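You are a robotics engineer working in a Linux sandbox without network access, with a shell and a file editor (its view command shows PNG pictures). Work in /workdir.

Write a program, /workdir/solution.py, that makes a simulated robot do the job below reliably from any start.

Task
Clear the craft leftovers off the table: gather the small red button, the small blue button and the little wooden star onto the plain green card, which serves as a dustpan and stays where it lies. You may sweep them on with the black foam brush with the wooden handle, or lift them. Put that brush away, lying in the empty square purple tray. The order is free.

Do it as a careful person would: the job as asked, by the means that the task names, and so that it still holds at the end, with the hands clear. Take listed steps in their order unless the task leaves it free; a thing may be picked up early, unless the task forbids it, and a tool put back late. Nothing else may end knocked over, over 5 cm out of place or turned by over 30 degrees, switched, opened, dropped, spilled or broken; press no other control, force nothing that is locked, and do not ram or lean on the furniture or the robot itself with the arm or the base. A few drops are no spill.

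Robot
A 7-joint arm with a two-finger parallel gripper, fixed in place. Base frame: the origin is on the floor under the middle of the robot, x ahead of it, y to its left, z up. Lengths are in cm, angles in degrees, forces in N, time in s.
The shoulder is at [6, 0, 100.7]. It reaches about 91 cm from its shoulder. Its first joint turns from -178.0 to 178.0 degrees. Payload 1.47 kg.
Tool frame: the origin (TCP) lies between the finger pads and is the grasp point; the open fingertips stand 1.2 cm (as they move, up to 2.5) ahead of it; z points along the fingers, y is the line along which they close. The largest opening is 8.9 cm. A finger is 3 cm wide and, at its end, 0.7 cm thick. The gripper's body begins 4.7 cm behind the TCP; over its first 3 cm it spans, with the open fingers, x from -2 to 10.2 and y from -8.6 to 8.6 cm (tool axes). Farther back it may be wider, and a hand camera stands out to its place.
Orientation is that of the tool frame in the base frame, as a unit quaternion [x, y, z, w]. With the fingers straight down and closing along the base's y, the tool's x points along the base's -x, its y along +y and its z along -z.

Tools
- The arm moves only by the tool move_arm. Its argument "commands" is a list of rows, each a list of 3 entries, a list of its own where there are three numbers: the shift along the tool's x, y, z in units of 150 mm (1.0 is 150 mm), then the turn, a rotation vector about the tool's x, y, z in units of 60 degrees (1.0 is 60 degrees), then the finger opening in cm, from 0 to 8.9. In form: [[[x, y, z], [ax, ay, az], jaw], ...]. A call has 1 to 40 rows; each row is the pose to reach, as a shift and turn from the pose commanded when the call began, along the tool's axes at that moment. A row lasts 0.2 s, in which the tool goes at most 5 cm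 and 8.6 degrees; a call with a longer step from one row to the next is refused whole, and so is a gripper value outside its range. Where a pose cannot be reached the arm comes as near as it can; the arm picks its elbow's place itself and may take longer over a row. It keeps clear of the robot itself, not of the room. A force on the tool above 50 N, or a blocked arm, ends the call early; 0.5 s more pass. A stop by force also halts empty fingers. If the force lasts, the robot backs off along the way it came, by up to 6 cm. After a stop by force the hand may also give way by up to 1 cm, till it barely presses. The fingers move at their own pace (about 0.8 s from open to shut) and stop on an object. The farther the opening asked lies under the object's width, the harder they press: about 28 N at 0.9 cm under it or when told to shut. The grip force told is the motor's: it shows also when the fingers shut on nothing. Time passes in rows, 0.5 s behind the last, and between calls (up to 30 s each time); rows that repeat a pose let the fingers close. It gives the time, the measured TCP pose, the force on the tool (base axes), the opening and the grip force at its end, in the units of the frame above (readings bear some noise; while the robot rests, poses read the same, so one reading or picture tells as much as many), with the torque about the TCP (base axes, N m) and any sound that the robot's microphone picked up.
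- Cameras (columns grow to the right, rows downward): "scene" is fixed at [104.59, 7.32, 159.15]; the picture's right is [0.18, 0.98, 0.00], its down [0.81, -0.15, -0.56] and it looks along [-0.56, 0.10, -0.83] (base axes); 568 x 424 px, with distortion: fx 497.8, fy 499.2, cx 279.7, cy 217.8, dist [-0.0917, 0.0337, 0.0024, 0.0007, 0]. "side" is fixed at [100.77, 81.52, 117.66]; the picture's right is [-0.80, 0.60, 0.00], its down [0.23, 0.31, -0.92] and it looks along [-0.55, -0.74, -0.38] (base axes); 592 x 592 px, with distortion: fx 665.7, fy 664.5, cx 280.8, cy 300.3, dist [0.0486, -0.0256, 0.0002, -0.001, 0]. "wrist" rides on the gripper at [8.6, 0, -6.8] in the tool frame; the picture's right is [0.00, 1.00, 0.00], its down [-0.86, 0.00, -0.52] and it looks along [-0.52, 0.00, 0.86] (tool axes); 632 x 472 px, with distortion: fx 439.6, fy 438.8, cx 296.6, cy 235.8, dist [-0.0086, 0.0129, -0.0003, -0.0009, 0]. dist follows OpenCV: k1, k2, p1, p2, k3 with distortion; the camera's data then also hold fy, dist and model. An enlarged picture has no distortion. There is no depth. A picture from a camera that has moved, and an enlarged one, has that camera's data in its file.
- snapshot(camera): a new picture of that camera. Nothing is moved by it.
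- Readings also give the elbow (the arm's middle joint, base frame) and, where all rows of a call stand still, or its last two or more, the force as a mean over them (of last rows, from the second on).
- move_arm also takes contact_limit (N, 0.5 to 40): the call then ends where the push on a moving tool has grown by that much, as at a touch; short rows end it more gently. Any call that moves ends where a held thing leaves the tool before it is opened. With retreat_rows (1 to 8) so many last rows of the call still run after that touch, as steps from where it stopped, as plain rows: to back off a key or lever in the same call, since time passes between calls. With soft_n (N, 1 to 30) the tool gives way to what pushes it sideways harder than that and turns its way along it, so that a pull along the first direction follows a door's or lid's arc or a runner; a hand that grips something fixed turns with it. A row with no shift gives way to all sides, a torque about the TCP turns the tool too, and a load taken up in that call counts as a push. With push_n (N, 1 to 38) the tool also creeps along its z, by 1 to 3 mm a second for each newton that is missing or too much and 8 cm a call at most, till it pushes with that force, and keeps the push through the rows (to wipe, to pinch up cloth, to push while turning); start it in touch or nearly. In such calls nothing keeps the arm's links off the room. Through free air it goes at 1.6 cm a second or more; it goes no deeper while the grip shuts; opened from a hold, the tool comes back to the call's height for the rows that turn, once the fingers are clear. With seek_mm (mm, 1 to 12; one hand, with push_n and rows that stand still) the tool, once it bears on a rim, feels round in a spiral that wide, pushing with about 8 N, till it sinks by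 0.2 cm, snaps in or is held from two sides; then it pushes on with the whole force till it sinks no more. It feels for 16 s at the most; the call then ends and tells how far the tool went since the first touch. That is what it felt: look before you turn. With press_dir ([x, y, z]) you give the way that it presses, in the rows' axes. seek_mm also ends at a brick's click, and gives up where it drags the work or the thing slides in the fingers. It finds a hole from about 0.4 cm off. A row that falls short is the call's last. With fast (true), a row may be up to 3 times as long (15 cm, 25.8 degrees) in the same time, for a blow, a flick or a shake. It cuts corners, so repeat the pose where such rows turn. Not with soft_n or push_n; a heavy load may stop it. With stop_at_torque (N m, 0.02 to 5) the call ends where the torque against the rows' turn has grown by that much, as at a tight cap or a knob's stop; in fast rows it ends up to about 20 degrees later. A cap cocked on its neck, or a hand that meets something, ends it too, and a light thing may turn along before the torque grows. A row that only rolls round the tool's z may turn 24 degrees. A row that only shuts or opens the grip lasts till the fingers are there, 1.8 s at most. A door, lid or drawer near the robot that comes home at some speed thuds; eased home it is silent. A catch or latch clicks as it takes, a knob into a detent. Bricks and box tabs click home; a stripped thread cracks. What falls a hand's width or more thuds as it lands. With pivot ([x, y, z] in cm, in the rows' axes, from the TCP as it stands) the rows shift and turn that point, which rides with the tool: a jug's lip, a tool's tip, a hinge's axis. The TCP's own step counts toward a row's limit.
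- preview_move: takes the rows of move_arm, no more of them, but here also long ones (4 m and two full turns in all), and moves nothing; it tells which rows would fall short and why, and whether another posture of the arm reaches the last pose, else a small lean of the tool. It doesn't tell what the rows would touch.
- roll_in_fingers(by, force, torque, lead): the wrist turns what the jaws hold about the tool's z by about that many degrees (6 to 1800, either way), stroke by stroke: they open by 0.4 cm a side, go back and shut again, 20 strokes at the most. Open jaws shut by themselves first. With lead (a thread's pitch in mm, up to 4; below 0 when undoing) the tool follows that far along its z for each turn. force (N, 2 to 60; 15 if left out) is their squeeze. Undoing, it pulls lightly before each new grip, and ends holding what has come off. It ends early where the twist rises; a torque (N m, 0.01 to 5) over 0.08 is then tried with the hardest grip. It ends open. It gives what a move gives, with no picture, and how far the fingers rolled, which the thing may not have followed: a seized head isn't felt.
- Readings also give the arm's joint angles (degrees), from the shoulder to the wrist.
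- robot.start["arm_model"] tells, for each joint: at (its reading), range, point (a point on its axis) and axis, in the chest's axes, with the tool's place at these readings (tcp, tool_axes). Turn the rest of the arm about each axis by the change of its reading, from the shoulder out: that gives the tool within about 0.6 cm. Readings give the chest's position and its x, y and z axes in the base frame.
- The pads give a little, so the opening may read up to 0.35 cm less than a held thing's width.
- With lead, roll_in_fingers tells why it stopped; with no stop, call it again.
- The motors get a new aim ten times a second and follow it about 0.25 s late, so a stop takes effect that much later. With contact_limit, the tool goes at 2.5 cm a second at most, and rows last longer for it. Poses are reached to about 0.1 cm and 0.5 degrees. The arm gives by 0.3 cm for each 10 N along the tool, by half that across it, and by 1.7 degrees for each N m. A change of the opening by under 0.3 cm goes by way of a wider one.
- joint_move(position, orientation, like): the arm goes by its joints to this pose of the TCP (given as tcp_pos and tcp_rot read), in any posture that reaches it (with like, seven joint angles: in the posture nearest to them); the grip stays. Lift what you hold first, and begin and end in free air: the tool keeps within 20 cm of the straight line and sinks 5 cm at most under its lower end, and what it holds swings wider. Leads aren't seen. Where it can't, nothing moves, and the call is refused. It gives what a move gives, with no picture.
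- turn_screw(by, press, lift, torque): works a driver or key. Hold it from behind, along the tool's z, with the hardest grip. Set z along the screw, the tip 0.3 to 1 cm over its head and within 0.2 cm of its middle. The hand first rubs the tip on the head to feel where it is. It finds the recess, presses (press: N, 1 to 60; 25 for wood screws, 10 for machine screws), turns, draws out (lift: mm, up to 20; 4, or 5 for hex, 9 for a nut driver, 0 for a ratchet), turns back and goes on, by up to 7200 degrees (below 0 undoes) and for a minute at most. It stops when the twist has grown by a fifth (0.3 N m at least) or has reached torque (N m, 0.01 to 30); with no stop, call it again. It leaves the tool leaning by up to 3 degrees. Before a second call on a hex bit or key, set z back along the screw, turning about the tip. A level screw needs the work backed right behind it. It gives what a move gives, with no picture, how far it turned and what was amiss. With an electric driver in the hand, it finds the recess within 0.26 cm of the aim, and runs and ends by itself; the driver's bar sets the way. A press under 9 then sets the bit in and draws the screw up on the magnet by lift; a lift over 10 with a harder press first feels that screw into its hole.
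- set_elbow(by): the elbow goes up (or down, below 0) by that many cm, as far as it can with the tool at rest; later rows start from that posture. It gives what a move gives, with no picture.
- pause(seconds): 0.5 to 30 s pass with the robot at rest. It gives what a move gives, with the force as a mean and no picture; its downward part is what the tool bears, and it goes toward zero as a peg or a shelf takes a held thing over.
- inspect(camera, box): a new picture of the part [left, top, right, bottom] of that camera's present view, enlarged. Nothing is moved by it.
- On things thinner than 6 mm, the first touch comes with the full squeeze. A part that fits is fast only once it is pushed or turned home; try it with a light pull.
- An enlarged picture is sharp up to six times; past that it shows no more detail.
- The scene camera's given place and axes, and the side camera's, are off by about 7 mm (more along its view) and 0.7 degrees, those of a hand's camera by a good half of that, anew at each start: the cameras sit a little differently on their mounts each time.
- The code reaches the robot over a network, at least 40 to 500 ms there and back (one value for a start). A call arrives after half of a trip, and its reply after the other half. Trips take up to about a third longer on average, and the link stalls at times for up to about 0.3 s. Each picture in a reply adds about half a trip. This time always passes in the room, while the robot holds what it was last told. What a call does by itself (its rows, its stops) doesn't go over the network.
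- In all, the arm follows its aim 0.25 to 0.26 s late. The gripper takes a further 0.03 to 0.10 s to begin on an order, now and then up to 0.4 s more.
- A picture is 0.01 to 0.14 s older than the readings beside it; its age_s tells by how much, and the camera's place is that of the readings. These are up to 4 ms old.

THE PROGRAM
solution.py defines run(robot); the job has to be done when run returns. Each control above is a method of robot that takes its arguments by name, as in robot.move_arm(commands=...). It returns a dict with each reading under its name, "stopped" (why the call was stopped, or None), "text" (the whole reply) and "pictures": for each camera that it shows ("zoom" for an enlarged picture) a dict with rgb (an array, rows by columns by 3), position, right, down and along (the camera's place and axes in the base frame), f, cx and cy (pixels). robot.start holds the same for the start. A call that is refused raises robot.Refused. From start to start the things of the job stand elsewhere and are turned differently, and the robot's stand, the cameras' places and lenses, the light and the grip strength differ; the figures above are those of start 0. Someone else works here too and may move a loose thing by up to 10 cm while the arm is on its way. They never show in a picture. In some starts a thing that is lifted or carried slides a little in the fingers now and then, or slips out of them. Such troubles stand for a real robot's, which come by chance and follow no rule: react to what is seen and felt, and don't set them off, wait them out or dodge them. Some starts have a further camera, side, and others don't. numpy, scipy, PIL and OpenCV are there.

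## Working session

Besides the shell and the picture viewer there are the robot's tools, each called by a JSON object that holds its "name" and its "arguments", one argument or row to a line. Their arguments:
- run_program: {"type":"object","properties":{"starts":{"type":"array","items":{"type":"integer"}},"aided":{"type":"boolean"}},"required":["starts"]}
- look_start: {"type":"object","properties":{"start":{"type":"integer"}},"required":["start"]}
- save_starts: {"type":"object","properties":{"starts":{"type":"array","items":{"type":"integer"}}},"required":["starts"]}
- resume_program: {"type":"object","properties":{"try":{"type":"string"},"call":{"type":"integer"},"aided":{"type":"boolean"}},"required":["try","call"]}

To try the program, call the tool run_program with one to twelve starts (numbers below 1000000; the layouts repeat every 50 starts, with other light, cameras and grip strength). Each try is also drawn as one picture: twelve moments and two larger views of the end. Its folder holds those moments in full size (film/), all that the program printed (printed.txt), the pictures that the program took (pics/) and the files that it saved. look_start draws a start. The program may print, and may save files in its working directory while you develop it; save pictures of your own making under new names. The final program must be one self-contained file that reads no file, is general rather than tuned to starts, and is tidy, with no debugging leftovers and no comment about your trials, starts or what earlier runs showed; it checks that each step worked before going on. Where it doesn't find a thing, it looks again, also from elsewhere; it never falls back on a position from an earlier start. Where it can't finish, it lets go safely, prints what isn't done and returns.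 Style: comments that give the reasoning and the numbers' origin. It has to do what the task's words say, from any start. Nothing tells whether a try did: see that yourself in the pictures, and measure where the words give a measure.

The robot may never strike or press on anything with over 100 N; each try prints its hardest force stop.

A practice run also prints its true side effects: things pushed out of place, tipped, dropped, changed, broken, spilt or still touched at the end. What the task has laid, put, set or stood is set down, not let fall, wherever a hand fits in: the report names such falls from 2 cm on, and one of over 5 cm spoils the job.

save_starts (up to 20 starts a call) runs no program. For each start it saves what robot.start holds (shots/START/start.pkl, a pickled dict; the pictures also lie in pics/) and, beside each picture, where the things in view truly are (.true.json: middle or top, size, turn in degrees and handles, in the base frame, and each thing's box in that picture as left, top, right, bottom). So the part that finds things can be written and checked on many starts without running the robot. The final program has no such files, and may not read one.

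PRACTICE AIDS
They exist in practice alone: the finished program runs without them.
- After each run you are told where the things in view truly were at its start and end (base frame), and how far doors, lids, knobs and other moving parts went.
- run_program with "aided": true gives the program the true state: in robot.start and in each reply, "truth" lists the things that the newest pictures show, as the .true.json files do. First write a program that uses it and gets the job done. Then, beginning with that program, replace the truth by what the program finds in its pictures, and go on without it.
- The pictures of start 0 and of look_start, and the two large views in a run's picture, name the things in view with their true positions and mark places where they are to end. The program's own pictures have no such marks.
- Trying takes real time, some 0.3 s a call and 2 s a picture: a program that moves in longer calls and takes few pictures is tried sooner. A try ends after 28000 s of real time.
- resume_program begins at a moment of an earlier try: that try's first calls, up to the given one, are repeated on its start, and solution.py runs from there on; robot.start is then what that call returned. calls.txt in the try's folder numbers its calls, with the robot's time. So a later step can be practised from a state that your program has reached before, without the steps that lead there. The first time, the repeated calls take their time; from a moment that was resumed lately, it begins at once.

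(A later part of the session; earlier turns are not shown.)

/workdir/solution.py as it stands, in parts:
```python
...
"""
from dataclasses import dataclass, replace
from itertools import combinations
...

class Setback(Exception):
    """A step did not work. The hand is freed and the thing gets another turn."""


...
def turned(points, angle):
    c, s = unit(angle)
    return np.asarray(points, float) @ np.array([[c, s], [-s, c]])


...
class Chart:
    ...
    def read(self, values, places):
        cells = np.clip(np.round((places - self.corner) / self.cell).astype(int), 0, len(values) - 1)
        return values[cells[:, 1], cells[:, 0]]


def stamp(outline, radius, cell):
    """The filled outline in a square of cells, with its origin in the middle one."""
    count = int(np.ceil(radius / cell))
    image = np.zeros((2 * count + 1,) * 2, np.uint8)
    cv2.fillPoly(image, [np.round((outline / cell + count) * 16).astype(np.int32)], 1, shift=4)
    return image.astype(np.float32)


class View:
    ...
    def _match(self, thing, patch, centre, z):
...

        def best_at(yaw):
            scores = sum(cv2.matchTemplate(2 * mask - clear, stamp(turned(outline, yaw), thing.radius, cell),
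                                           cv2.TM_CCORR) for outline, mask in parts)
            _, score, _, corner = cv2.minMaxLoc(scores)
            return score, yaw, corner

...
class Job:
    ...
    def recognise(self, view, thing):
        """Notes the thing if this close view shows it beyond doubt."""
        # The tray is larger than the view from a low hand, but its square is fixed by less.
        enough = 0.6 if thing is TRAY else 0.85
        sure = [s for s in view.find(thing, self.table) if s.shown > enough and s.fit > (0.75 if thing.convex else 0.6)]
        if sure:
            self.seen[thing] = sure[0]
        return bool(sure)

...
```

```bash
            view = self.look()
            if not self.recognise(view, thing):
                view = self.locate(thing)
            shift, turn = self.seen[thing].xy - planned.xy, self.seen[thing].yaw - planned.yaw
            print("DBG hover", thing.name, self.seen[thing], shift, grasp)
            if np.linalg.norm(shift) < 0.6 and (not thing.period or abs(wrapped(turn, thing.period)) < 8):
                return grasp.shifted([*shift, 0])
        raise Setback("it was never in the same place twice")

    def pick_up(self, thing, view):
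        _, width, squeeze = jaws_for(thing)
        grasp = self.hover(thing, view)
        sighting = self.seen[thing]
        level = self.level_at(sighting.xy)
        self.travel(grasp.shifted([0, 0, HOVER_HEIGHT]), jaw=jaws_for(thing)[0]) if self.height() > HOVER_HEIGHT + 1 else None
        self.go(grasp.shifted([0, 0, 1.3]), step=2.0)
        above = self.feel_down(level)
        if above > 0.22:
            above = self.feel_down(level)
        print("DBG touch", above, self.arm.measured.position - grasp.position)
        # Stopping high means a finger stands on something. If it does so from two sides already,
        # that something is what the thing lies on.
        if above > 0.22 and len(self.failed[thing]) < 2:
            self.failed[thing].append(grasp.yaw)
            raise Setback(f"a finger stopped {above:.1f} cm above the ground")
        # Shutting brings the tips 0.07 forward: give them that, so that they drag nothing along.
        self.go(self.arm.pose.shifted([0, 0, 0.08]))
        self.go(self.arm.pose, jaw=squeeze, rest=3)
        print("DBG shut", self.arm.gap, self.arm.reading["gripper_force"], self.height())
        if abs(self.arm.gap - width) > 0.4:
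            self.failed[thing].append(grasp.yaw)
            gap = self.arm.gap
            self.go(self.arm.pose, jaw=jaws_for(thing)[0], rest=2)
            raise Setback(f"the fingers shut to {gap:.1f} cm, not to its width")
        hand = self.arm.measured
        point = hand.rotation.inv().apply([*sighting.xy, self.table + level + thing.level] - hand.position)
        self.grip = Grip(thing, point * [1, 0, 1], sighting.yaw - hand.yaw)  # the jaws centre it
        self.rise_to(CARRY_HEIGHT)

    # ---- setting down

    def holding_over(self, xy, yaw):
        """The held thing on the ground at `xy`, leaning as it was picked up if the reach allows."""
        level = self.table + self.level_at(xy)
        return leaning_to_reach(lambda lean: Pose.over(xy, level, yaw, lean, self.grip.point, self.arm.gap),
                                self.arm.pose.lean, outward(xy) - yaw, PEEK_HEIGHT)

    def card_landings(self, room):
        """Ways to lay the held piece on a spot that also leaves room for those still to come."""
        card = self.seen[CARD]
        # These spots keep a piece 0.75 inside the edge; three can be 3.4 apart, a finger's room.
        spots = card.to_base(grid([-2.6, -1.3, 0, 1.3, 2.6], [-1.1, 0, 1.1]))
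        apart = room(spots) + STAR.radius
        to_come = 1 + sum(1 for piece in PIECES if piece is not self.grip.thing and not self.in_place(piece))

        def merit(chosen):
            gaps = [np.linalg.norm(spots[i] - spots[j]) for i, j in combinations(chosen, 2)]
            return (min(3.4, *apart[list(chosen)], *gaps)
                    - 0.01 * np.linalg.norm(spots[list(chosen)] - card.xy, axis=1).sum())

        xy = spots[max(combinations(range(len(spots)), to_come), key=merit)[0]]
        return [self.holding_over(xy, outward(xy) + twist) for twist in range(-MAX_TWIST, MAX_TWIST + 1, 10)]

    def tray_landings(self):
        """Ways to lay the brush on a diagonal; 0.4 towards its narrow end leaves 2 cm at both ends."""
        tray, landings = self.seen[TRAY], []
        ahead = outward(tray.xy)
        for diagonal in tray.yaw + np.arange(45, 360, 90):
            twist = wrapped(diagonal - self.grip.twist - ahead)
            if abs(twist) < MAX_TWIST:
                landings.append(self.holding_over(tray.xy + 0.4 * unit(diagonal), ahead + twist))
        return landings

    def set_down(self):
        thing = self.grip.thing
        target = TRAY if thing is BRUSH else CARD
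        room = self.free_room(self.locate(target), self.seen[target].xy, without=None)
        hand = self.arm.pose
        landings = [pose for pose in (self.tray_landings() if thing is BRUSH else self.card_landings(room)) if pose]
        if not landings:
            raise Setback(f"the {target.name} is out of reach")
        pose = max(landings, key=lambda p: (0 if thing is BRUSH else self.merit(p, thing, room))
                   - 0.05 * np.linalg.norm(p.lean - hand.lean) - 0.002 * abs(p.yaw - hand.yaw))
        print("DBG land", self.seen[target], pose.to_base(self.grip.point), pose)
        self.travel(pose.shifted([0, 0, CARRY_HEIGHT]))
        self.release()

    def release(self):
        """Lowers what is held till it rests, and only then opens, just enough to come away."""
        thing = self.grip.thing
        xy = self.arm.pose.to_base(self.grip.point)[:2]
        level = self.level_at(xy)
        # A thing that has tipped in the fingers touches early; a firmer push lays it level.
        if self.feel_down(level) > 0.25 and self.holds():
            self.feel_down(level, force=7.0)
        print("DBG release", self.height() - level, self.arm.gap)
        self.seen[thing] = replace(self.seen[thing], xy=xy)
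        self.grip = None
        self.arm.move(self.arm.pose.shifted([0, 0, 0.1]))  # tips off the ground: opening must not drag it
        self.arm.move(self.arm.pose, jaw=jaws_for(thing)[1] + 0.9, rest=2)
        self.rise_to(PEEK_HEIGHT)

    # ---- checking

    def in_place(self, thing):
        """By the latest sightings: wholly inside the tray's wall, or wholly on the card and on no other piece."""
        if thing not in self.seen or (TRAY if thing is BRUSH else CARD) not in self.seen:
            return False
        sighting = self.seen[thing]
        if thing is BRUSH:
            corners = sighting.to_base(np.vstack([BRUSH.outline, BRUSH_HEAD]))
            return self.seen[TRAY].margin(TRAY, corners) > TRAY_WALL + 0.15
        return self.seen[CARD].margin(CARD, sighting.xy) > thing.radius + 0.1

    def confirm(self, things):
        """Looks at the card or the tray again, and tells which of its things are not in place."""
        view = self.locate(TRAY if BRUSH in things else CARD)
        missing = []
        for thing in things:
            try:
                if not self.recognise(view, thing):
                    self.locate(thing)
                print("DBG confirm", thing.name, self.seen[thing], self.in_place(thing))
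                if not self.in_place(thing):
                    missing.append(thing)
            except Setback:
                missing.append(thing)
        return missing

    def put_away(self, thing):
        view = self.locate(thing)
        if not self.in_place(thing):
            self.pick_up(thing, view)
            self.set_down()
        if self.confirm([thing]):
            raise Setback("it does not lie where it should")

    def free_hand(self):
        """After a setback: sets down whatever is still held, and lifts the hand clear."""
        if self.table is None:
            return
        try:
            if self.holds():
                self.release()
            self.grip = None
            self.rise_to(PEEK_HEIGHT)
        except (Setback, self.robot.Refused) as setback:
            print(f"The hand could not be lifted: {setback}.")

    def work(self):
        self.get_bearings()
        for _ in range(ROUNDS):
            for thing in list(self.left):
                try:
                    self.put_away(thing)
                    self.left.remove(thing)
                except (Setback, self.robot.Refused) as setback:
                    print(f"Setback with the {thing.name}: {setback}.")
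                    self.free_hand()
            if not self.left:  # what was done early may have been moved since
                self.left = self.confirm([BRUSH]) + self.confirm(PIECES)
                if not self.left:
                    return


def run(robot):
    job = Job(robot)
    try:
        job.work()
        finished = not job.left
    except (Setback, robot.Refused) as setback:
        print(f"Cannot go on: {setback}.")
        finished = False
    job.free_hand()
    if finished:
        print("Done: both buttons and the star lie on the card, and the brush lies in the tray.")
    else:
        print("Not done:", ", ".join(thing.name for thing in job.left) or "the last check")
E
cat > dev/t_find.py <<'E'
import sys,pickle,json,glob,time,numpy as np,cv2
sys.path.insert(0,'.'); import solution as S
np.set_printoptions(precision=2,suppress=True,linewidth=200)
from dev.logsheet import tile
from scipy.spatial.transform import Rotation as R
def hiders(p,q,gap):
    pose=S.Pose.of(p,R.from_quat(q)); inner,tip=gap/2,S.fingertip(gap)
    return [pose.to_base(S.grid([-1.6,1.6],side*(inner+np.array([-0.1,w])),[tip-b,tip-6.5])) for side in(-1,1) for w,b in((0.8,-0.1),(1.4,1.5),(2.9,3.6))]
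L=pickle.load(open('runs/003_start0/log.pkl','rb'))
V=[S.View(l['pic'],hiders=hiders(l['p'],l['q'],l['gap'])) for l in L]
print('table',S.table_height([V[1],V[0],V[2]]),S.table_height([V[0],V[1],V[2]]))
c=V[3].find(S.CARD,76)[0]; t=time.time(); m,f=S.measure_mount(V[3:6],c,76.0); print(m,f,time.time()-t)
ims=[]
for i,l in enumerate(L):
    v=S.View(l['pic'],m,hiders(l['p'],l['q'],l['gap'])); t=time.time(); o=''
    for th in (S.CARD,S.TRAY,S.BRUSH,*S.PIECES):
        for s in v.find(th,76): o+=f' | {th.name[:4]} {s.xy} {s.yaw:.0f} f{s.fit:.2f} s{s.shown:.2f}'
    print(i,l['tag'],f'{time.time()-t:.1f}s',o)
    if i in(2,4,6,16,19,21,24,25):
        im=l['pic']['rgb'].copy(); cv2.drawContours(im,cv2.findContours(v.clear.astype(np.uint8),cv2.RETR_LIST,1)[0],-1,(255,255,0),1)
        for th,c in((S.CARD,(0,255,0)),(S.TRAY,(255,0,255)),(S.BRUSH,(255,128,0)),(S.RED,(0,255,255)),(S.BLUE,(255,255,255))): cv2.drawContours(im,v.patches(th),-1,c,1)
        ims.append((i,im))
tile(ims,'dev/o.png',3,560)
E
python3 dev/t_find.py
```

```text
table 76.0 75.5
[ 0.08 -0.12 -0.01 -0.37 -0.05 -0.04] 0.018656334272303177 0.08369278907775879
0 survey 0.2s  | tray [66.42 -8.32] 22 f0.98 s0.26
1 survey 0.6s  | card [62.65  6.2 ] 98 f0.96 s1.00 | tray [66.41 -8.16] 23 f0.98 s1.00 | brus [66.71 24.03] 326 f0.90 s0.98 | red  [74.75 16.47] 0 f0.94 s1.00
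2 survey 0.9s  | card [62.49  6.37] 98 f0.97 s0.84 | brus [66.46 24.3 ] 328 f0.79 s1.00 | red  [74.5  16.78] 0 f0.92 s1.00 | blue [59.84 46.34] 0 f0.94 s0.97 | star [63.52 34.43] 20 f0.83 s1.00
3 cal 0.3s  | card [62.51  6.18] 98 f0.95 s1.00 | tray [66.15 -8.1 ] 23 f0.99 s0.41
4 cal 0.5s  | card [62.59  6.09] 98 f0.95 s0.99 | brus [66.82 24.1 ] 333 f0.75 s0.64 | star [66.06 24.36] 20 f0.52 s0.97
5 cal 0.4s  | card [62.51  6.28] 98 f0.95 s0.99 | tray [66.04 -7.96] 22 f0.97 s0.82
6 hover 0.4s  | blue [59.93 46.46] 0 f0.91 s1.00 | star [63.63 34.73] 18 f0.87 s1.00
7 touch 0.0s  | blue [59.98 46.52] 0 f0.90 s1.00 | star [63.63 34.93] 20 f0.82 s0.51
8 held 0.4s  | blue [58.59 45.39] 0 f0.82 s1.00 | star [63.61 34.81] 20 f0.86 s1.00
9 heldcard 0.1s  | card [62.54  6.18] 98 f0.93 s1.00 | blue [55.82  5.71] 0 f0.66 s1.00
10 placed 0.3s  | card [62.59  6.16] 98 f0.94 s1.00 | tray [66.16 -8.22] 22 f0.99 s0.52 | blue [61.53  3.37] 0 f0.91 s1.00
11 hover 0.0s  | red  [74.9  16.62] 0 f0.92 s1.00 | star [69.34 22.33] 56 f0.72 s0.68
12 touch 0.0s  | red  [74.93 16.65] 0 f0.91 s1.00
13 held 0.0s  | red  [74.01 16.49] 0 f0.85 s1.00
14 heldcard 0.1s  | card [62.52  6.2 ] 94 f0.94 s0.96 | red  [57.35  5.35] 0 f0.74 s1.00 | blue [61.54  3.41] 0 f0.91 s0.97
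15 placed 0.7s  | card [62.5   6.26] 94 f0.95 s0.93 | tray [66.2  -7.96] 23 f0.97 s0.30 | red  [60.92  8.74] 0 f0.91 s1.00 | blue [61.57  3.47] 0 f0.90 s1.00 | star [69.78 22.2 ] 36 f0.53 s0.68
16 hover 0.8s  | brus [66.68 24.26] 324 f0.88 s0.77 | star [63.75 34.42] 20 f0.89 s1.00
17 touch 0.4s  | brus [66.74 24.41] 327 f0.83 s0.21 | star [63.79 34.5 ] 22 f0.79 s1.00 | star [65.73 24.64] 20 f0.59 s0.99
18 held 0.3s  | brus [66.71 24.34] 320 f0.78 s0.61
19 heldcard 0.6s  | card [62.45  6.17] 94 f0.94 s1.00 | red  [60.83  8.63] 0 f0.90 s1.00 | blue [61.49  3.38] 0 f0.90 s1.00 | star [55.83  5.48] 1 f0.56 s1.00
20 placed 0.7s  | card [62.54  6.33] 98 f0.95 s0.97 | tray [66.21 -8.13] 22 f0.98 s0.43 | red  [60.93  8.68] 0 f0.93 s1.00 | blue [61.58  3.43] 0 f0.91 s1.00 | star [63.9   6.41] 65 f0.88 s1.00
21 brush 0.4s  | brus [66.63 24.22] 326 f0.84 s0.88
22 brushtouch 0.4s  | brus [66.88 24.  ] 326 f0.64 s0.96
23 brushheld 0.4s  | star [62.68 27.01] 58 f0.70 s0.45
24 heldtray 0.6s  | card [62.81  6.01] 98 f0.98 s0.52 | tray [66.2  -8.18] 22 f0.98 s0.80 | blue [61.63  3.09] 0 f0.93 s1.00
25 brushplaced 1.0s  | card [62.61  6.  ] 98 f0.95 s1.00 | tray [66.31 -8.17] 23 f0.99 s0.74 | brus [66.29 -8.19] 338 f0.90 s0.79 | red  [60.89  8.52] 0 f0.93 s1.00 | blue [61.55  3.22] 0 f0.92 s1.00 | star [63.88  6.17] 66 f0.86 s1.00
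```

View /workdir/dev/o.png

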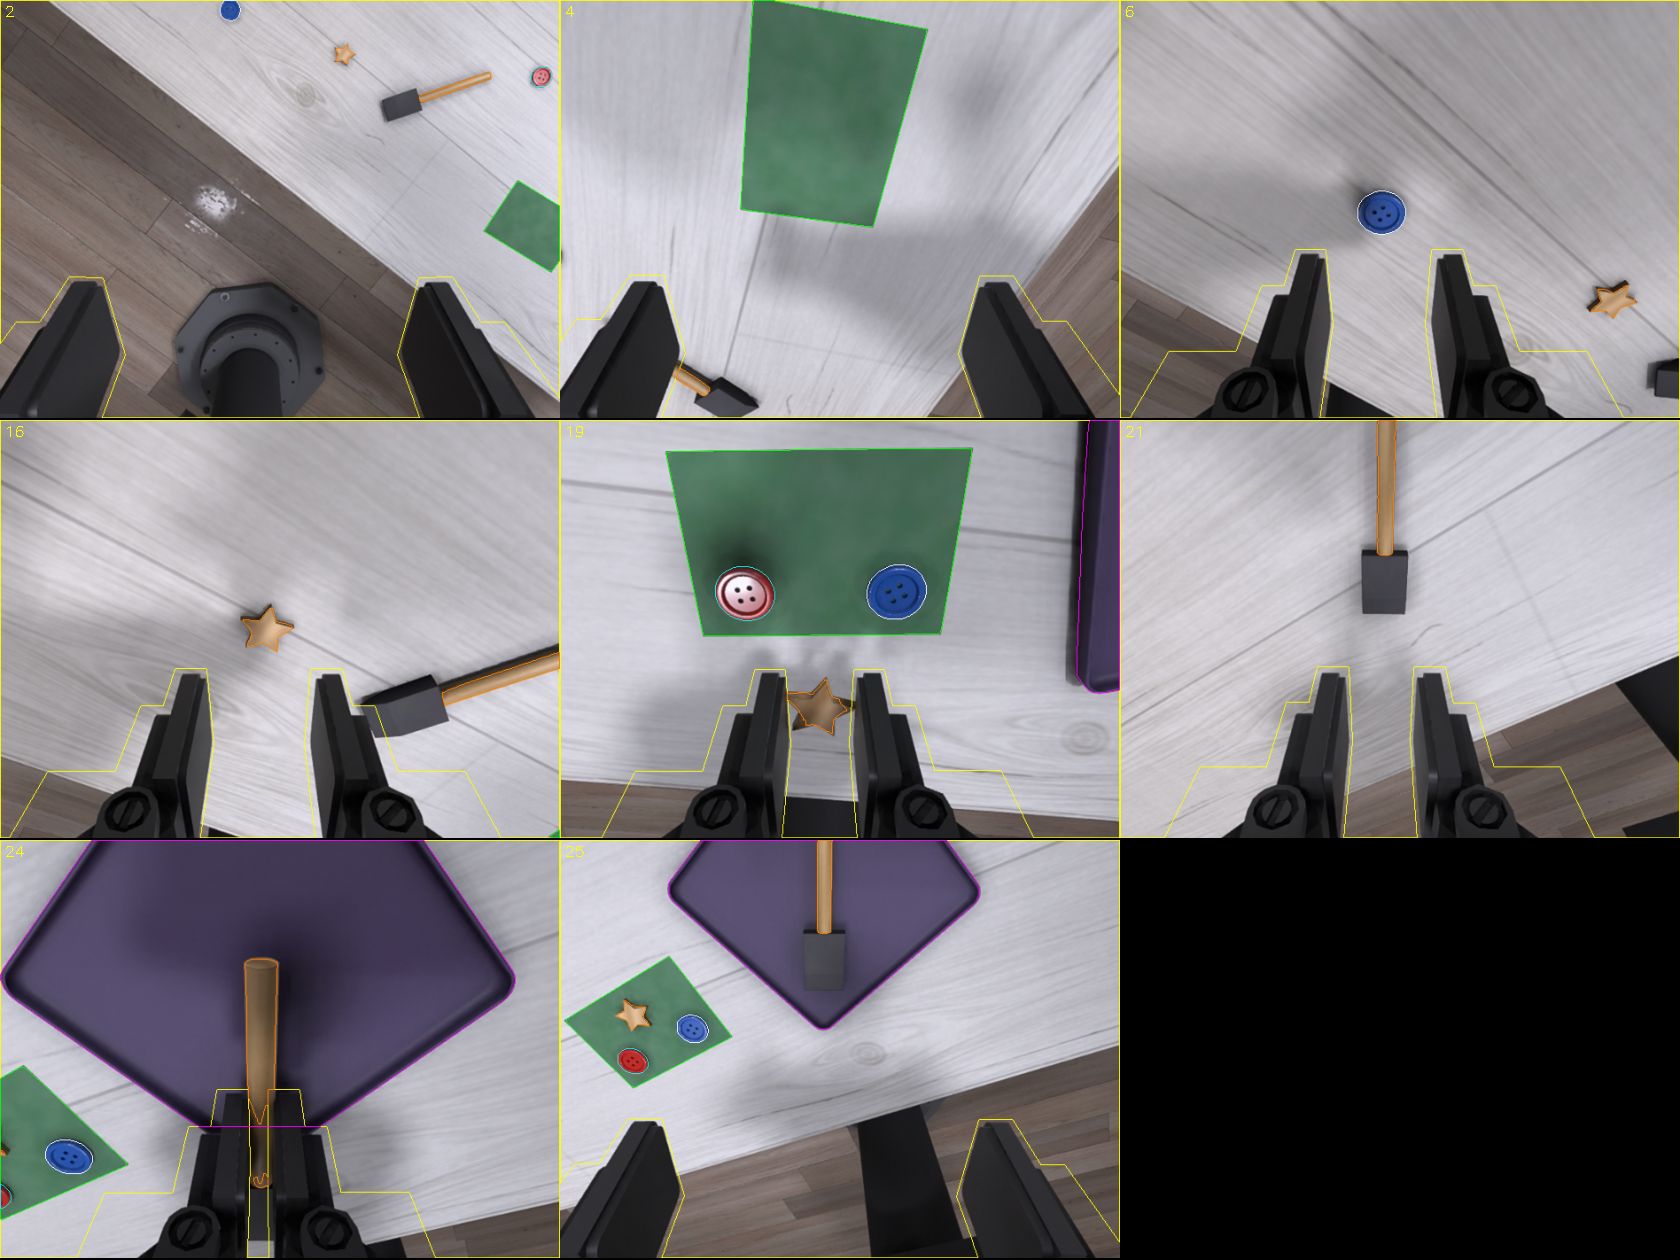

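```bash
cd /workdir; python3 - <<'E'
s=open('solution.py').read()
s=s.replace('''    """The filled outline in a square of cells, with its origin in the middle one."""
    count = int(np.ceil(radius / cell))
    image = np.zeros((2 * count + 1,) * 2, np.uint8)
    cv2.fillPoly(image, [np.round((outline / cell + count) * 16).astype(np.int32)], 1, shift=4)
    return image.astype(np.float32)
''','''    """How much of each cell in a square the outline covers; its origin is in the middle cell."""
    size, fine = 2 * int(np.ceil(radius / cell)) + 1, 4
    image = np.zeros((size * fine,) * 2, np.uint8)
    corners = (outline / cell + size / 2) * fine - 0.5
    cv2.fillPoly(image, [np.round(corners * 16).astype(np.int32)], 255, shift=4)
    return cv2.resize(image, (size, size), interpolation=cv2.INTER_AREA).astype(np.float32) / 255
''')
s=s.replace('''        def best_at(yaw):
            scores = sum(cv2.matchTemplate(2 * mask - clear, stamp(turned(outline, yaw), thing.radius, cell),
                                           cv2.TM_CCORR) for outline, mask in parts)
''','''        # Blurred votes centre the outline on a patch that is a little too large or too small.
        votes = [(outline, cv2.GaussianBlur(2 * mask - clear, (0, 0), 1.5)) for outline, mask in parts]

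        def best_at(yaw):
            scores = sum(cv2.matchTemplate(vote, stamp(turned(outline, yaw), thing.radius, cell), cv2.TM_CCORR)
                         for outline, vote in votes)
''')
s=s.replace("s.fit > (0.75 if thing.convex else 0.6)","s.fit > (0.75 if thing.convex else 0.65)")
s=s.replace('''from dataclasses import''','''from dataclasses import''').replace('''class Setback(Exception):''','''np.set_printoptions(precision=2, suppress=True, linewidth=200)  # DBG


class Setback(Exception):''')
open('solution.py','w').write(s)
E
python3 dev/t_find.py | grep -E "table|^\[|hover|cal|heldcard|placed|brush " | cut -c1-200
```

```text
table 76.0 75.5
[ 0.08 -0.12 -0.01 -0.37 -0.05 -0.04] 0.018656325921047934 0.07231879234313965
3 cal 0.4s  | card [62.51  6.18] 98 f0.96 s1.00 | tray [66.15 -8.1 ] 23 f0.98 s0.41
4 cal 0.8s  | card [62.49  6.19] 98 f0.96 s1.00 | brus [66.72 24.  ] 330 f0.71 s0.65
5 cal 0.5s  | card [62.51  6.18] 98 f0.96 s1.00 | tray [66.04 -8.06] 22 f0.96 s0.82
6 hover 0.6s  | blue [59.93 46.46] 0 f0.93 s1.00 | star [63.63 34.73] 21 f0.85 s1.00
9 heldcard 0.2s  | card [62.54  6.18] 98 f0.95 s1.00 | blue [56.04  5.82] 0 f0.64 s1.00
10 placed 0.4s  | card [62.59  6.16] 98 f0.96 s1.00 | tray [66.06 -8.22] 22 f0.99 s0.53 | blue [61.53  3.37] 0 f0.93 s1.00
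11 hover 0.1s  | red  [74.9  16.62] 0 f0.94 s1.00 | star [69.3  22.33] 56 f0.69 s0.66
14 heldcard 0.2s  | card [62.62  6.2 ] 98 f0.96 s0.96 | red  [57.53  5.39] 0 f0.72 s1.00 | blue [61.58  3.41] 0 f0.92 s0.98
15 placed 1.0s  | card [62.6   6.26] 97 f0.96 s0.94 | tray [66.2  -7.96] 22 f0.97 s0.30 | red  [60.92  8.74] 0 f0.93 s1.00 | blue [61.57  3.47] 0 f0.92 s1.00 | star [69.83 22.16] 36 f0.51 s0.72
16 hover 1.0s  | brus [66.68 24.26] 326 f0.88 s0.76 | star [63.75 34.42] 21 f0.88 s1.00
19 heldcard 0.8s  | card [62.55  6.17] 98 f0.95 s1.00 | red  [60.83  8.63] 0 f0.93 s1.00 | blue [61.49  3.38] 0 f0.92 s1.00 | star [55.95  5.48] 63 f0.53 s1.00
20 placed 0.8s  | card [62.64  6.23] 98 f0.96 s0.97 | tray [66.21 -8.03] 23 f0.97 s0.43 | red  [60.93  8.68] 0 f0.94 s1.00 | blue [61.58  3.43] 0 f0.93 s1.00 | star [63.95  6.41] 66 f0.85 s1.00
21 brush 0.4s  | brus [66.63 24.22] 326 f0.88 s0.88
25 brushplaced 1.5s  | card [62.61  6.  ] 98 f0.96 s1.00 | tray [66.21 -8.17] 22 f0.99 s0.75 | brus [66.29 -8.19] 338 f0.90 s0.80 | red  [60.89  8.52] 0 f0.94 s1.00 | blue [61.55  3.22] 0 f0.93 s1.00 
```

{"name": "run_program", "arguments": {
  "starts": [1,5,11]
}}

```text
start 1: the program ran to its end; ended at 204 s after 111 calls; force stops 0; side effects: none; picture: runs/006_start1/film.png
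truly, at the start (base frame, cm): button middle [68.9, 40.5, 76.2], turned -98.0 degrees; card blank middle [54.0, 18.7, 76.0], turned 59.0 degrees; button middle [67.3, -9.7, 76.2], turned -100.0 degrees; wooden star middle [68.5, 6.3, 76.2], turned -30.0 degrees; foam paste brush middle [55.5, -27.6, 76.4], turned 136.0 degrees; die tray middle [49.4, -7.5, 76.5], turned -2.0 degrees
truly, at the end (base frame, cm): button middle [54.6, 19.5, 76.2], turned -68.0 degrees; card blank middle [54.0, 18.7, 76.0], turned 59.0 degrees; button middle [55.5, 16.4, 76.2], turned -43.0 degrees; wooden star middle [51.0, 19.3, 76.2], turned -13.0 degrees; foam paste brush middle [49.2, -7.1, 76.8], turned 133.0 degrees; die tray middle [49.4, -7.5, 76.5], turned -2.0 degrees; cutting plate middle [79.5, 3.1, 76.1], turned -85.0 degrees; magnetic sheet middle [86.7, 12.0, 76.3], turned -93.0 degrees; cutting plate middle [86.7, 12.0, 76.1], turned -93.0 degrees; bare clear stamp middle [89.6, 18.1, 76.1], turned -104.0 degrees; ink pad middle [87.0, 34.7, 76.7], turned -96.0 degrees; card strip middle [91.2, 11.6, 76.5], turned -93.0 degrees; ink pad lid middle [85.0, 44.5, 76.6], turned -81.0 degrees; torn end flap middle [95.4, 23.2, 76.7], turned to -0.0 degrees (shut 75.0, open 0.0)
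truly, parts that move: torn end flap turns from 75 (shut) to 0 (open) degrees: -0 at the start, -0 to -0 on the way, -0 at the end; calendar door turns from 0 (shut) to 115 (open) degrees: 7 at the start, 7 to 7 on the way, 7 at the end; calendar door turns from 0 (shut) to 115 (open) degrees: -0 at the start, -0 to -0 on the way, -0 at the end; calendar door turns from 0 (shut) to 115 (open) degrees: -0 at the start, -0 to -0 on the way, -0 at the end; calendar door turns from 0 (shut) to 115 (open) degrees: 3 at the start, 3 to 3 on the way, 3 at the end; calendar door turns from 0 (shut) to 115 (open) degrees: -0 at the start, -0 to -0 on the way, -0 at the end; calendar door turns from 0 (shut) to 115 (open) degrees: -0 at the start, -0 to -0 on the way, -0 at the end; calendar door turns from 0 (shut) to 115 (open) degrees: 7 at the start, 7 to 7 on the way, 7 at the end
 hover blue button Sighting(xy=array([69.02, 40.55]), yaw=0.0, fit=0.9068814516067505, shown=1.0) [0.09 0.06] Pose(position=array([69.42, 40.8 , 78.77]), yaw=np.float64(32.75846539615205), lean=array([12.,  0.]))
DBG touch -0.05571879974812077 [-0.04  0.07 -0.05]
DBG shut 2.14 27.0 0.01831252026221364
DBG land Sighting(xy=array([54.03, 18.68]), yaw=148.5, fit=0.9511743187904358, shown=1.0) [54.6  19.62 76.21] Pose(position=array([54.89, 20.15, 78.82]), yaw=np.float64(61.98569995371992), lean=array([11.9 ,  0.03]))
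DBG release 0.06471017388581402 2.14
DBG confirm blue button Sighting(xy=array([54.57, 19.52]), yaw=0.0, fit=0.9260291457176208, shown=1.0) True
DBG hover star Sighting(xy=array([68.55,  6.19]), yaw=60.0, fit=0.8506899476051331, shown=1.0) [ 0.07 -0.01] Pose(position=array([68.48,  6.2 , 78.52]), yaw=np.float64(5.000000000000012), lean=array([0., 0.]))
DBG touch -0.04096027083203069 [-0.06 -0.02 -0.04]
DBG shut 2.3 24.1 0.0022923357728643623
DBG land Sighting(xy=array([54.02, 18.69]), yaw=148.5, fit=0.9523561596870422, shown=1.0) [51.23 19.11 76.37] Pose(position=array([51.24, 19.12, 78.56]), yaw=np.float64(22.910047808586917), lean=array([ 0.11, -0.01]))
DBG release 0.03436858308114665 2.3
DBG confirm star Sighting(xy=array([51.09, 19.14]), yaw=4.5, fit=0.8326587080955505, shown=1.0) True
DBG hover brush Sighting(xy=array([ 62.67, -29.85]), yaw=141.0, fit=0.841034471988678, shown=1.0) [ 0.05 -0.06] Pose(position=array([ 62.24, -29.48,  78.57]), yaw=np.float64(-39.00000000000002), lean=array([0., 0.]))
DBG touch -0.03975312588266888 [ 0.   -0.07 -0.04]
DBG shut 0.83 28.1 0.06965733600806345
DBG land Sighting(xy=array([49.25, -7.38]), yaw=-2.0, fit=0.9666160345077515, shown=0.8167166709899902) [48.98 -7.08 76.75] Pose(position=array([48.67, -6.76, 78.9 ]), yaw=np.float64(-46.64496475811197), lean=array([0.02, 0.02]))
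DBG release 0.11922792740735988 0.83
DBG confirm brush Sighting(xy=array([48.98, -7.1 ]), yaw=133.0, fit=0.8783011436462402, shown=1.0) True
DBG confirm brush Sighting(xy=array([48.91, -7.05]), yaw=133.0, fit=0.8756288290023804, shown=1.0) True
DBG confirm red button Sighting(xy=array([55.53, 16.36]), yaw=0.0, fit=0.9165541529655457, shown=1.0) True
DBG confirm blue button Sighting(xy=array([54.58, 19.47]), yaw=0.0, fit=0.9304561018943787, shown=1.0) True
DBG confirm star Sighting(xy=array([51.09, 19.14]), yaw=4.5, fit=0.8366562724113464, shown=1.0) True
Done: both buttons and the star lie on the card, and the brush lies in the tray.

start 5: the program ran to its end; ended at 199 s after 98 calls; force stops 0; side effects: none; picture: runs/006_start5/film.png
truly, at the start (base frame, cm): button middle [68.8, -2.5, 76.2], turned 169.0 degrees; card blank middle [59.2, 10.7, 76.0], turned -161.0 degrees; button middle [75.3, 5.0, 76.2], turned 9.0 degrees; wooden star middle [71.6, 7.0, 76.2], turned 35.0 degrees; foam paste brush middle [57.9, -2.9, 76.4], turned 101.0 degrees; die tray middle [70.1, -14.3, 76.5], turned -179.0 degrees
truly, at the end (base frame, cm): button middle [58.1, 10.3, 76.2], turned 163.0 degrees; card blank middle [59.2, 10.7, 76.0], turned -161.0 degrees; button middle [61.1, 8.5, 76.2], turned 22.0 degrees; wooden star middle [59.2, 13.4, 76.2], turned 90.0 degrees; foam paste brush middle [69.8, -14.0, 76.8], turned 138.0 degrees; die tray middle [70.1, -14.3, 76.5], turned -179.0 degrees; cutting plate middle [84.5, -1.9, 76.1], turned -85.0 degrees; magnetic sheet middle [91.7, 7.0, 76.3], turned -93.0 degrees; cutting plate middle [91.7, 7.0, 76.1], turned -93.0 degrees; bare clear stamp middle [94.6, 13.1, 76.1], turned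 -104.0 degrees; card strip middle [96.2, 6.6, 76.5], turned -93.0 degrees; piece of tape middle [96.2, 3.7, 76.5], turned -93.0 degrees; ink pad middle [92.0, 29.7, 76.7], turned -96.0 degrees; ink pad lid middle [90.0, 39.5, 76.6], turned -81.0 degrees
truly, parts that move: folder flap turns from 0 (shut) to 165 (open) degrees: -0.2 at the start, -0.2 to -0.2 on the way, -0.2 at the end
BG hover red button Sighting(xy=array([75.4 ,  4.96]), yaw=0.0, fit=0.9510829448699951, shown=1.0) [ 0.05 -0.01] Pose(position=array([75.35,  4.97, 78.51]), yaw=np.float64(4.099294118652167), lean=array([0., 0.]))
DBG touch -0.03671897042640637 [ 0.08  0.03 -0.03]
DBG shut 2.15 19.3 0.01789548474604885
DBG land Sighting(xy=array([59.28, 10.66]), yaw=109.0, fit=0.9590345621109009, shown=1.0) [61.17  8.56 76.2 ] Pose(position=array([61.24,  8.58, 78.56]), yaw=np.float64(18.822120910060796), lean=array([-0.08,  0.1 ]))
DBG release 0.05445331236393258 2.15
DBG confirm red button Sighting(xy=array([61.15,  8.53]), yaw=0.0, fit=0.9221282005310059, shown=1.0) True
DBG hover blue button Sighting(xy=array([68.92, -2.56]), yaw=0.0, fit=0.9391773343086243, shown=1.0) [ 0.06 -0.02] Pose(position=array([68.86, -2.55, 78.51]), yaw=np.float64(-2.3193950083950265), lean=array([0., 0.]))
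DBG touch -0.028661630218394407 [-0.1  -0.08 -0.02]
DBG shut 2.19 20.3 0.03148010639392851
DBG land Sighting(xy=array([59.26, 10.68]), yaw=109.0, fit=0.9600117802619934, shown=1.0) [58.22 10.32 76.19] Pose(position=array([58.1 , 10.34, 78.56]), yaw=np.float64(-8.821448171936003), lean=array([-0.02, -0.07]))
DBG release 0.0331938765450559 2.19
DBG confirm blue button Sighting(xy=array([58.14, 10.27]), yaw=0.0, fit=0.9339855313301086, shown=1.0) True
DBG hover star Sighting(xy=array([71.87,  6.84]), yaw=53.0, fit=0.8417947292327881, shown=1.0) [ 0.08 -0.01] Pose(position=array([71.79,  6.86, 78.51]), yaw=np.float64(-0.4999999999999929), lean=array([0., 0.]))
DBG touch -0.028344020932905778 [ 0.07  0.01 -0.02]
DBG shut 2.25 21.9 0.019636287091714166
DBG land Sighting(xy=array([59.25, 10.67]), yaw=109.0, fit=0.9577056765556335, shown=1.0) [59.44 13.49 76.35] Pose(position=array([59.49, 13.55, 78.56]), yaw=np.float64(54.16302352387882), lean=array([-0.11,  0.07]))
DBG release 0.07194354729557517 2.25
DBG confirm star Sighting(xy=array([59.38, 13.34]), yaw=36.0, fit=0.8628202080726624, shown=1.0) True
DBG confirm brush Sighting(xy=array([ 69.52, -13.99]), yaw=137.5, fit=0.843467116355896, shown=1.0) True
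DBG confirm red button Sighting(xy=array([61.13,  8.54]), yaw=0.0, fit=0.9292248487472534, shown=1.0) True
DBG confirm blue button Sighting(xy=array([58.12, 10.3 ]), yaw=0.0, fit=0.9392385482788086, shown=1.0) True
DBG confirm star Sighting(xy=array([59.37, 13.37]), yaw=36.0, fit=0.8698398470878601, shown=1.0) True
Done: both buttons and the star lie on the card, and the brush lies in the tray.

start 11: the program ran to its end; ended at 179 s after 98 calls; force stops 0; side effects: none; picture: runs/006_start11/film.png
truly, at the start (base frame, cm): button middle [64.9, 11.3, 76.2], turned 62.0 degrees; card blank middle [57.4, 17.7, 76.0], turned -52.0 degrees; button middle [65.3, 8.0, 76.2], turned -103.0 degrees; wooden star middle [70.5, 43.8, 76.2], turned 95.0 degrees; foam paste brush middle [74.1, -14.2, 76.4], turned 80.0 degrees; die tray middle [61.9, -30.5, 76.5], turned 63.0 degrees
truly, at the end (base frame, cm): button middle [56.8, 18.6, 76.2], turned -28.0 degrees; card blank middle [57.4, 17.6, 76.0], turned -52.0 degrees; button middle [56.0, 15.2, 76.2], turned 123.0 degrees; wooden star middle [60.0, 18.5, 76.2], turned 1.0 degrees; foam paste brush middle [61.8, -30.1, 76.8], turned 108.0 degrees; die tray middle [61.9, -30.5, 76.5], turned 63.0 degrees; cutting plate middle [84.5, 3.1, 76.1], turned -85.0 degrees; magnetic sheet middle [91.7, 12.0, 76.3], turned -93.0 degrees; cutting plate middle [91.7, 12.0, 76.1], turned -93.0 degrees; bare clear stamp middle [94.6, 18.1, 76.1], turned -104.0 degrees; ink pad middle [92.0, 34.7, 76.7], turned -96.0 degrees; card strip middle [96.2, 11.6, 76.5], turned -93.0 degrees; piece of tape middle [96.2, 8.7, 76.5], turned -93.0 degrees; ink pad lid middle [90.0, 44.5, 76.6], turned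 -81.0 degrees
truly, parts that move: folder flap turns from 0 (shut) to 165 (open) degrees: -0.2 at the start, -0.2 to -0.2 on the way, -0.2 at the end; calendar door turns from 0 (shut) to 115 (open) degrees: -0 at the start, -0 to -0 on the way, -0 at the end; calendar door turns from 0 (shut) to 115 (open) degrees: -0 at the start, -0 to -0 on the way, -0 at the end; calendar door turns from 0 (shut) to 115 (open) degrees: 3 at the start, 3 to 3 on the way, 3 at the end
37, shown=1.0) True
DBG hover red button Sighting(xy=array([65.3,  8.1]), yaw=0.0, fit=0.951891303062439, shown=1.0) [-0.05  0.14] Pose(position=array([65.34,  7.96, 78.5 ]), yaw=np.float64(82.63885436338816), lean=array([0., 0.]))
DBG touch -0.0159872709293154 [-0.01 -0.03 -0.01]
DBG shut 2.17 27.5 0.024610270270159162
DBG land Sighting(xy=array([57.41, 17.63]), yaw=37.5, fit=0.9523003101348877, shown=1.0) [56.02 15.18 76.19] Pose(position=array([56.01, 15.19, 78.55]), yaw=np.float64(-53.118805212351475), lean=array([ 0.01, -0.07]))
DBG release 0.05086094673569619 2.17
DBG confirm red button Sighting(xy=array([56.  , 15.26]), yaw=0.0, fit=0.9241886138916016, shown=1.0) True
DBG hover blue button Sighting(xy=array([64.96, 11.32]), yaw=0.0, fit=0.9296592473983765, shown=1.0) [0.03 0.03] Pose(position=array([64.93, 11.28, 78.5 ]), yaw=np.float64(10.840010395331996), lean=array([0., 0.]))
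DBG touch -0.015935347591977234 [-0.1  -0.06 -0.01]
DBG shut 2.13 27.6 0.03596175097975163
DBG land Sighting(xy=array([57.45, 17.62]), yaw=37.5, fit=0.946647584438324, shown=1.0) [56.78 18.49 76.17] Pose(position=array([56.76, 18.59, 78.55]), yaw=np.float64(-79.99248643129903), lean=array([-0.01,  0.02]))
DBG release 0.05927076212941529 2.13
DBG confirm blue button Sighting(xy=array([56.84, 18.59]), yaw=0.0, fit=0.9334453344345093, shown=1.0) True
DBG hover star Sighting(xy=array([70.76, 43.87]), yaw=41.0, fit=0.8887779116630554, shown=1.0) [0.11 0.07] Pose(position=array([71.15, 44.24, 78.87]), yaw=np.float64(40.5), lean=array([21.,  0.]))
DBG touch -0.02869361730034825 [ 0.08 -0.06 -0.02]
DBG shut 2.37 27.4 -0.026651333760199236
DBG land Sighting(xy=array([57.44, 17.63]), yaw=37.5, fit=0.9526850581169128, shown=1.0) [60.17 18.34 76.39] Pose(position=array([60.62, 17.79, 78.92]), yaw=np.float64(-51.298200830266744), lean=array([21.  , -0.05]))
DBG release 0.01626915248499472 2.37
DBG confirm star Sighting(xy=array([60.02, 18.33]), yaw=19.0, fit=0.8899513483047485, shown=1.0) True
DBG confirm brush Sighting(xy=array([ 61.62, -30.  ]), yaw=107.5, fit=0.8670889139175415, shown=1.0) True
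DBG confirm red button Sighting(xy=array([56.01, 15.27]), yaw=0.0, fit=0.9266313314437866, shown=1.0) True
DBG confirm blue button Sighting(xy=array([56.84, 18.6 ]), yaw=0.0, fit=0.929297924041748, shown=1.0) True
DBG confirm star Sighting(xy=array([60.03, 18.37]), yaw=18.5, fit=0.8789924383163452, shown=1.0) True
Done: both buttons and the star lie on the card, and the brush lies in the tray.
```

```bash
cd /workdir; head -c 2200 runs/006_start1/printed.txt | cut -c1-420; echo; grep -h -E "mount|DBG table|Setback" runs/006_*/printed.txt
```

```text
DBG 76.5 {'card': Sighting(xy=array([54.04, 18.47]), yaw=149.0, fit=0.957433819770813, shown=0.9748432636260986), 'tray': Sighting(xy=array([49.49, -7.52]), yaw=-1.0, fit=0.9796153903007507, shown=1.0), 'brush': Sighting(xy=array([ 55.86, -27.23]), yaw=136.0, fit=0.8801664710044861, shown=1.0), 'red button': Sighting(xy=array([67.16, -9.82]), yaw=0.0, fit=0.9277143478393555, shown=1.0), 'blue button': Sighting(xy=arr
DBG table 76.02709957603489
DBG mount [ 0.02 -0.09  0.27 -0.15 -0.04  0.56] 0.017122087669596553
DBG hover brush Sighting(xy=array([ 55.39, -27.44]), yaw=135.5, fit=0.8409562110900879, shown=1.0) [-0.08  0.05] Pose(position=array([ 55.11, -27.15,  78.57]), yaw=np.float64(-44.50000000000001), lean=array([0., 0.]))
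DBG touch -0.04953055808290685 [ 0.04  0.01 -0.05]
DBG shut 0.02 21.3 0.11860405146686048
Setback with the brush: the fingers shut to 0.0 cm, not to its width.
DBG hover red button Sighting(xy=array([67.37, -9.75]), yaw=0.0, fit=0.9482623338699341, shown=1.0) [ 0.01 -0.02] Pose(position=array([67.35, -9.72, 78.52]), yaw=np.float64(-9.005977170392525), lean=array([0., 0.]))
DBG touch -0.0322749560181137 [ 0.01 -0.05 -0.03]
DBG shut 2.21 27.1 0.00019177448602647473
DBG land Sighting(xy=array([54.04, 18.72]), yaw=148.5, fit=0.9519858956336975, shown=1.0) [55.68 16.42 76.23] Pose(position=array([55.69, 16.43, 78.57]), yaw=np.float64(48.29152882752189), lean=array([-0.16, -0.04]))
DBG release 0.0097192036507181 2.21
DBG confirm red button Sighting(xy=array([55.5, 16.4]), yaw=0.0, fit=0.9160428643226624, shown=1.0) True
DBG hover blue button Sighting(xy=array([69.02, 40.55]), yaw=0.0, fit=0.9068814516067505, shown=1.0) [0.09 0.06] Pose(position=array([69.42, 40.8 , 78.77]), yaw=np.float64(32.75846539615205), lean=array([12.,  0.]))
DBG touch -0.05571879974812077 [-0.04  0.07 -0.05]
DBG shut 2.14 27.0 0.01831252026221364
DBG land Sighting(xy=array([54.03, 18.68]), yaw=148.5, fit=0.9511743187904358, shown=1.0) [54.6  19.62 76.21] Pose(position=array([54.89, 20.15, 78.82]), yaw=np.float64(61.9856999

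DBG table 76.02709957603489
DBG mount [ 0.02 -0.09  0.27 -0.15 -0.04  0.56] 0.017122087669596553
Setback with the brush: the fingers shut to 0.0 cm, not to its width.
DBG table 76.01320479499631
DBG mount [ 0.07 -0.17  0.56 -0.13  0.01  0.08] 0.020456966127612917
DBG table 76.01833148355318
DBG mount [ 0.33 -0.3  -0.56 -0.13  0.01 -0.01] 0.020997828034696384
```

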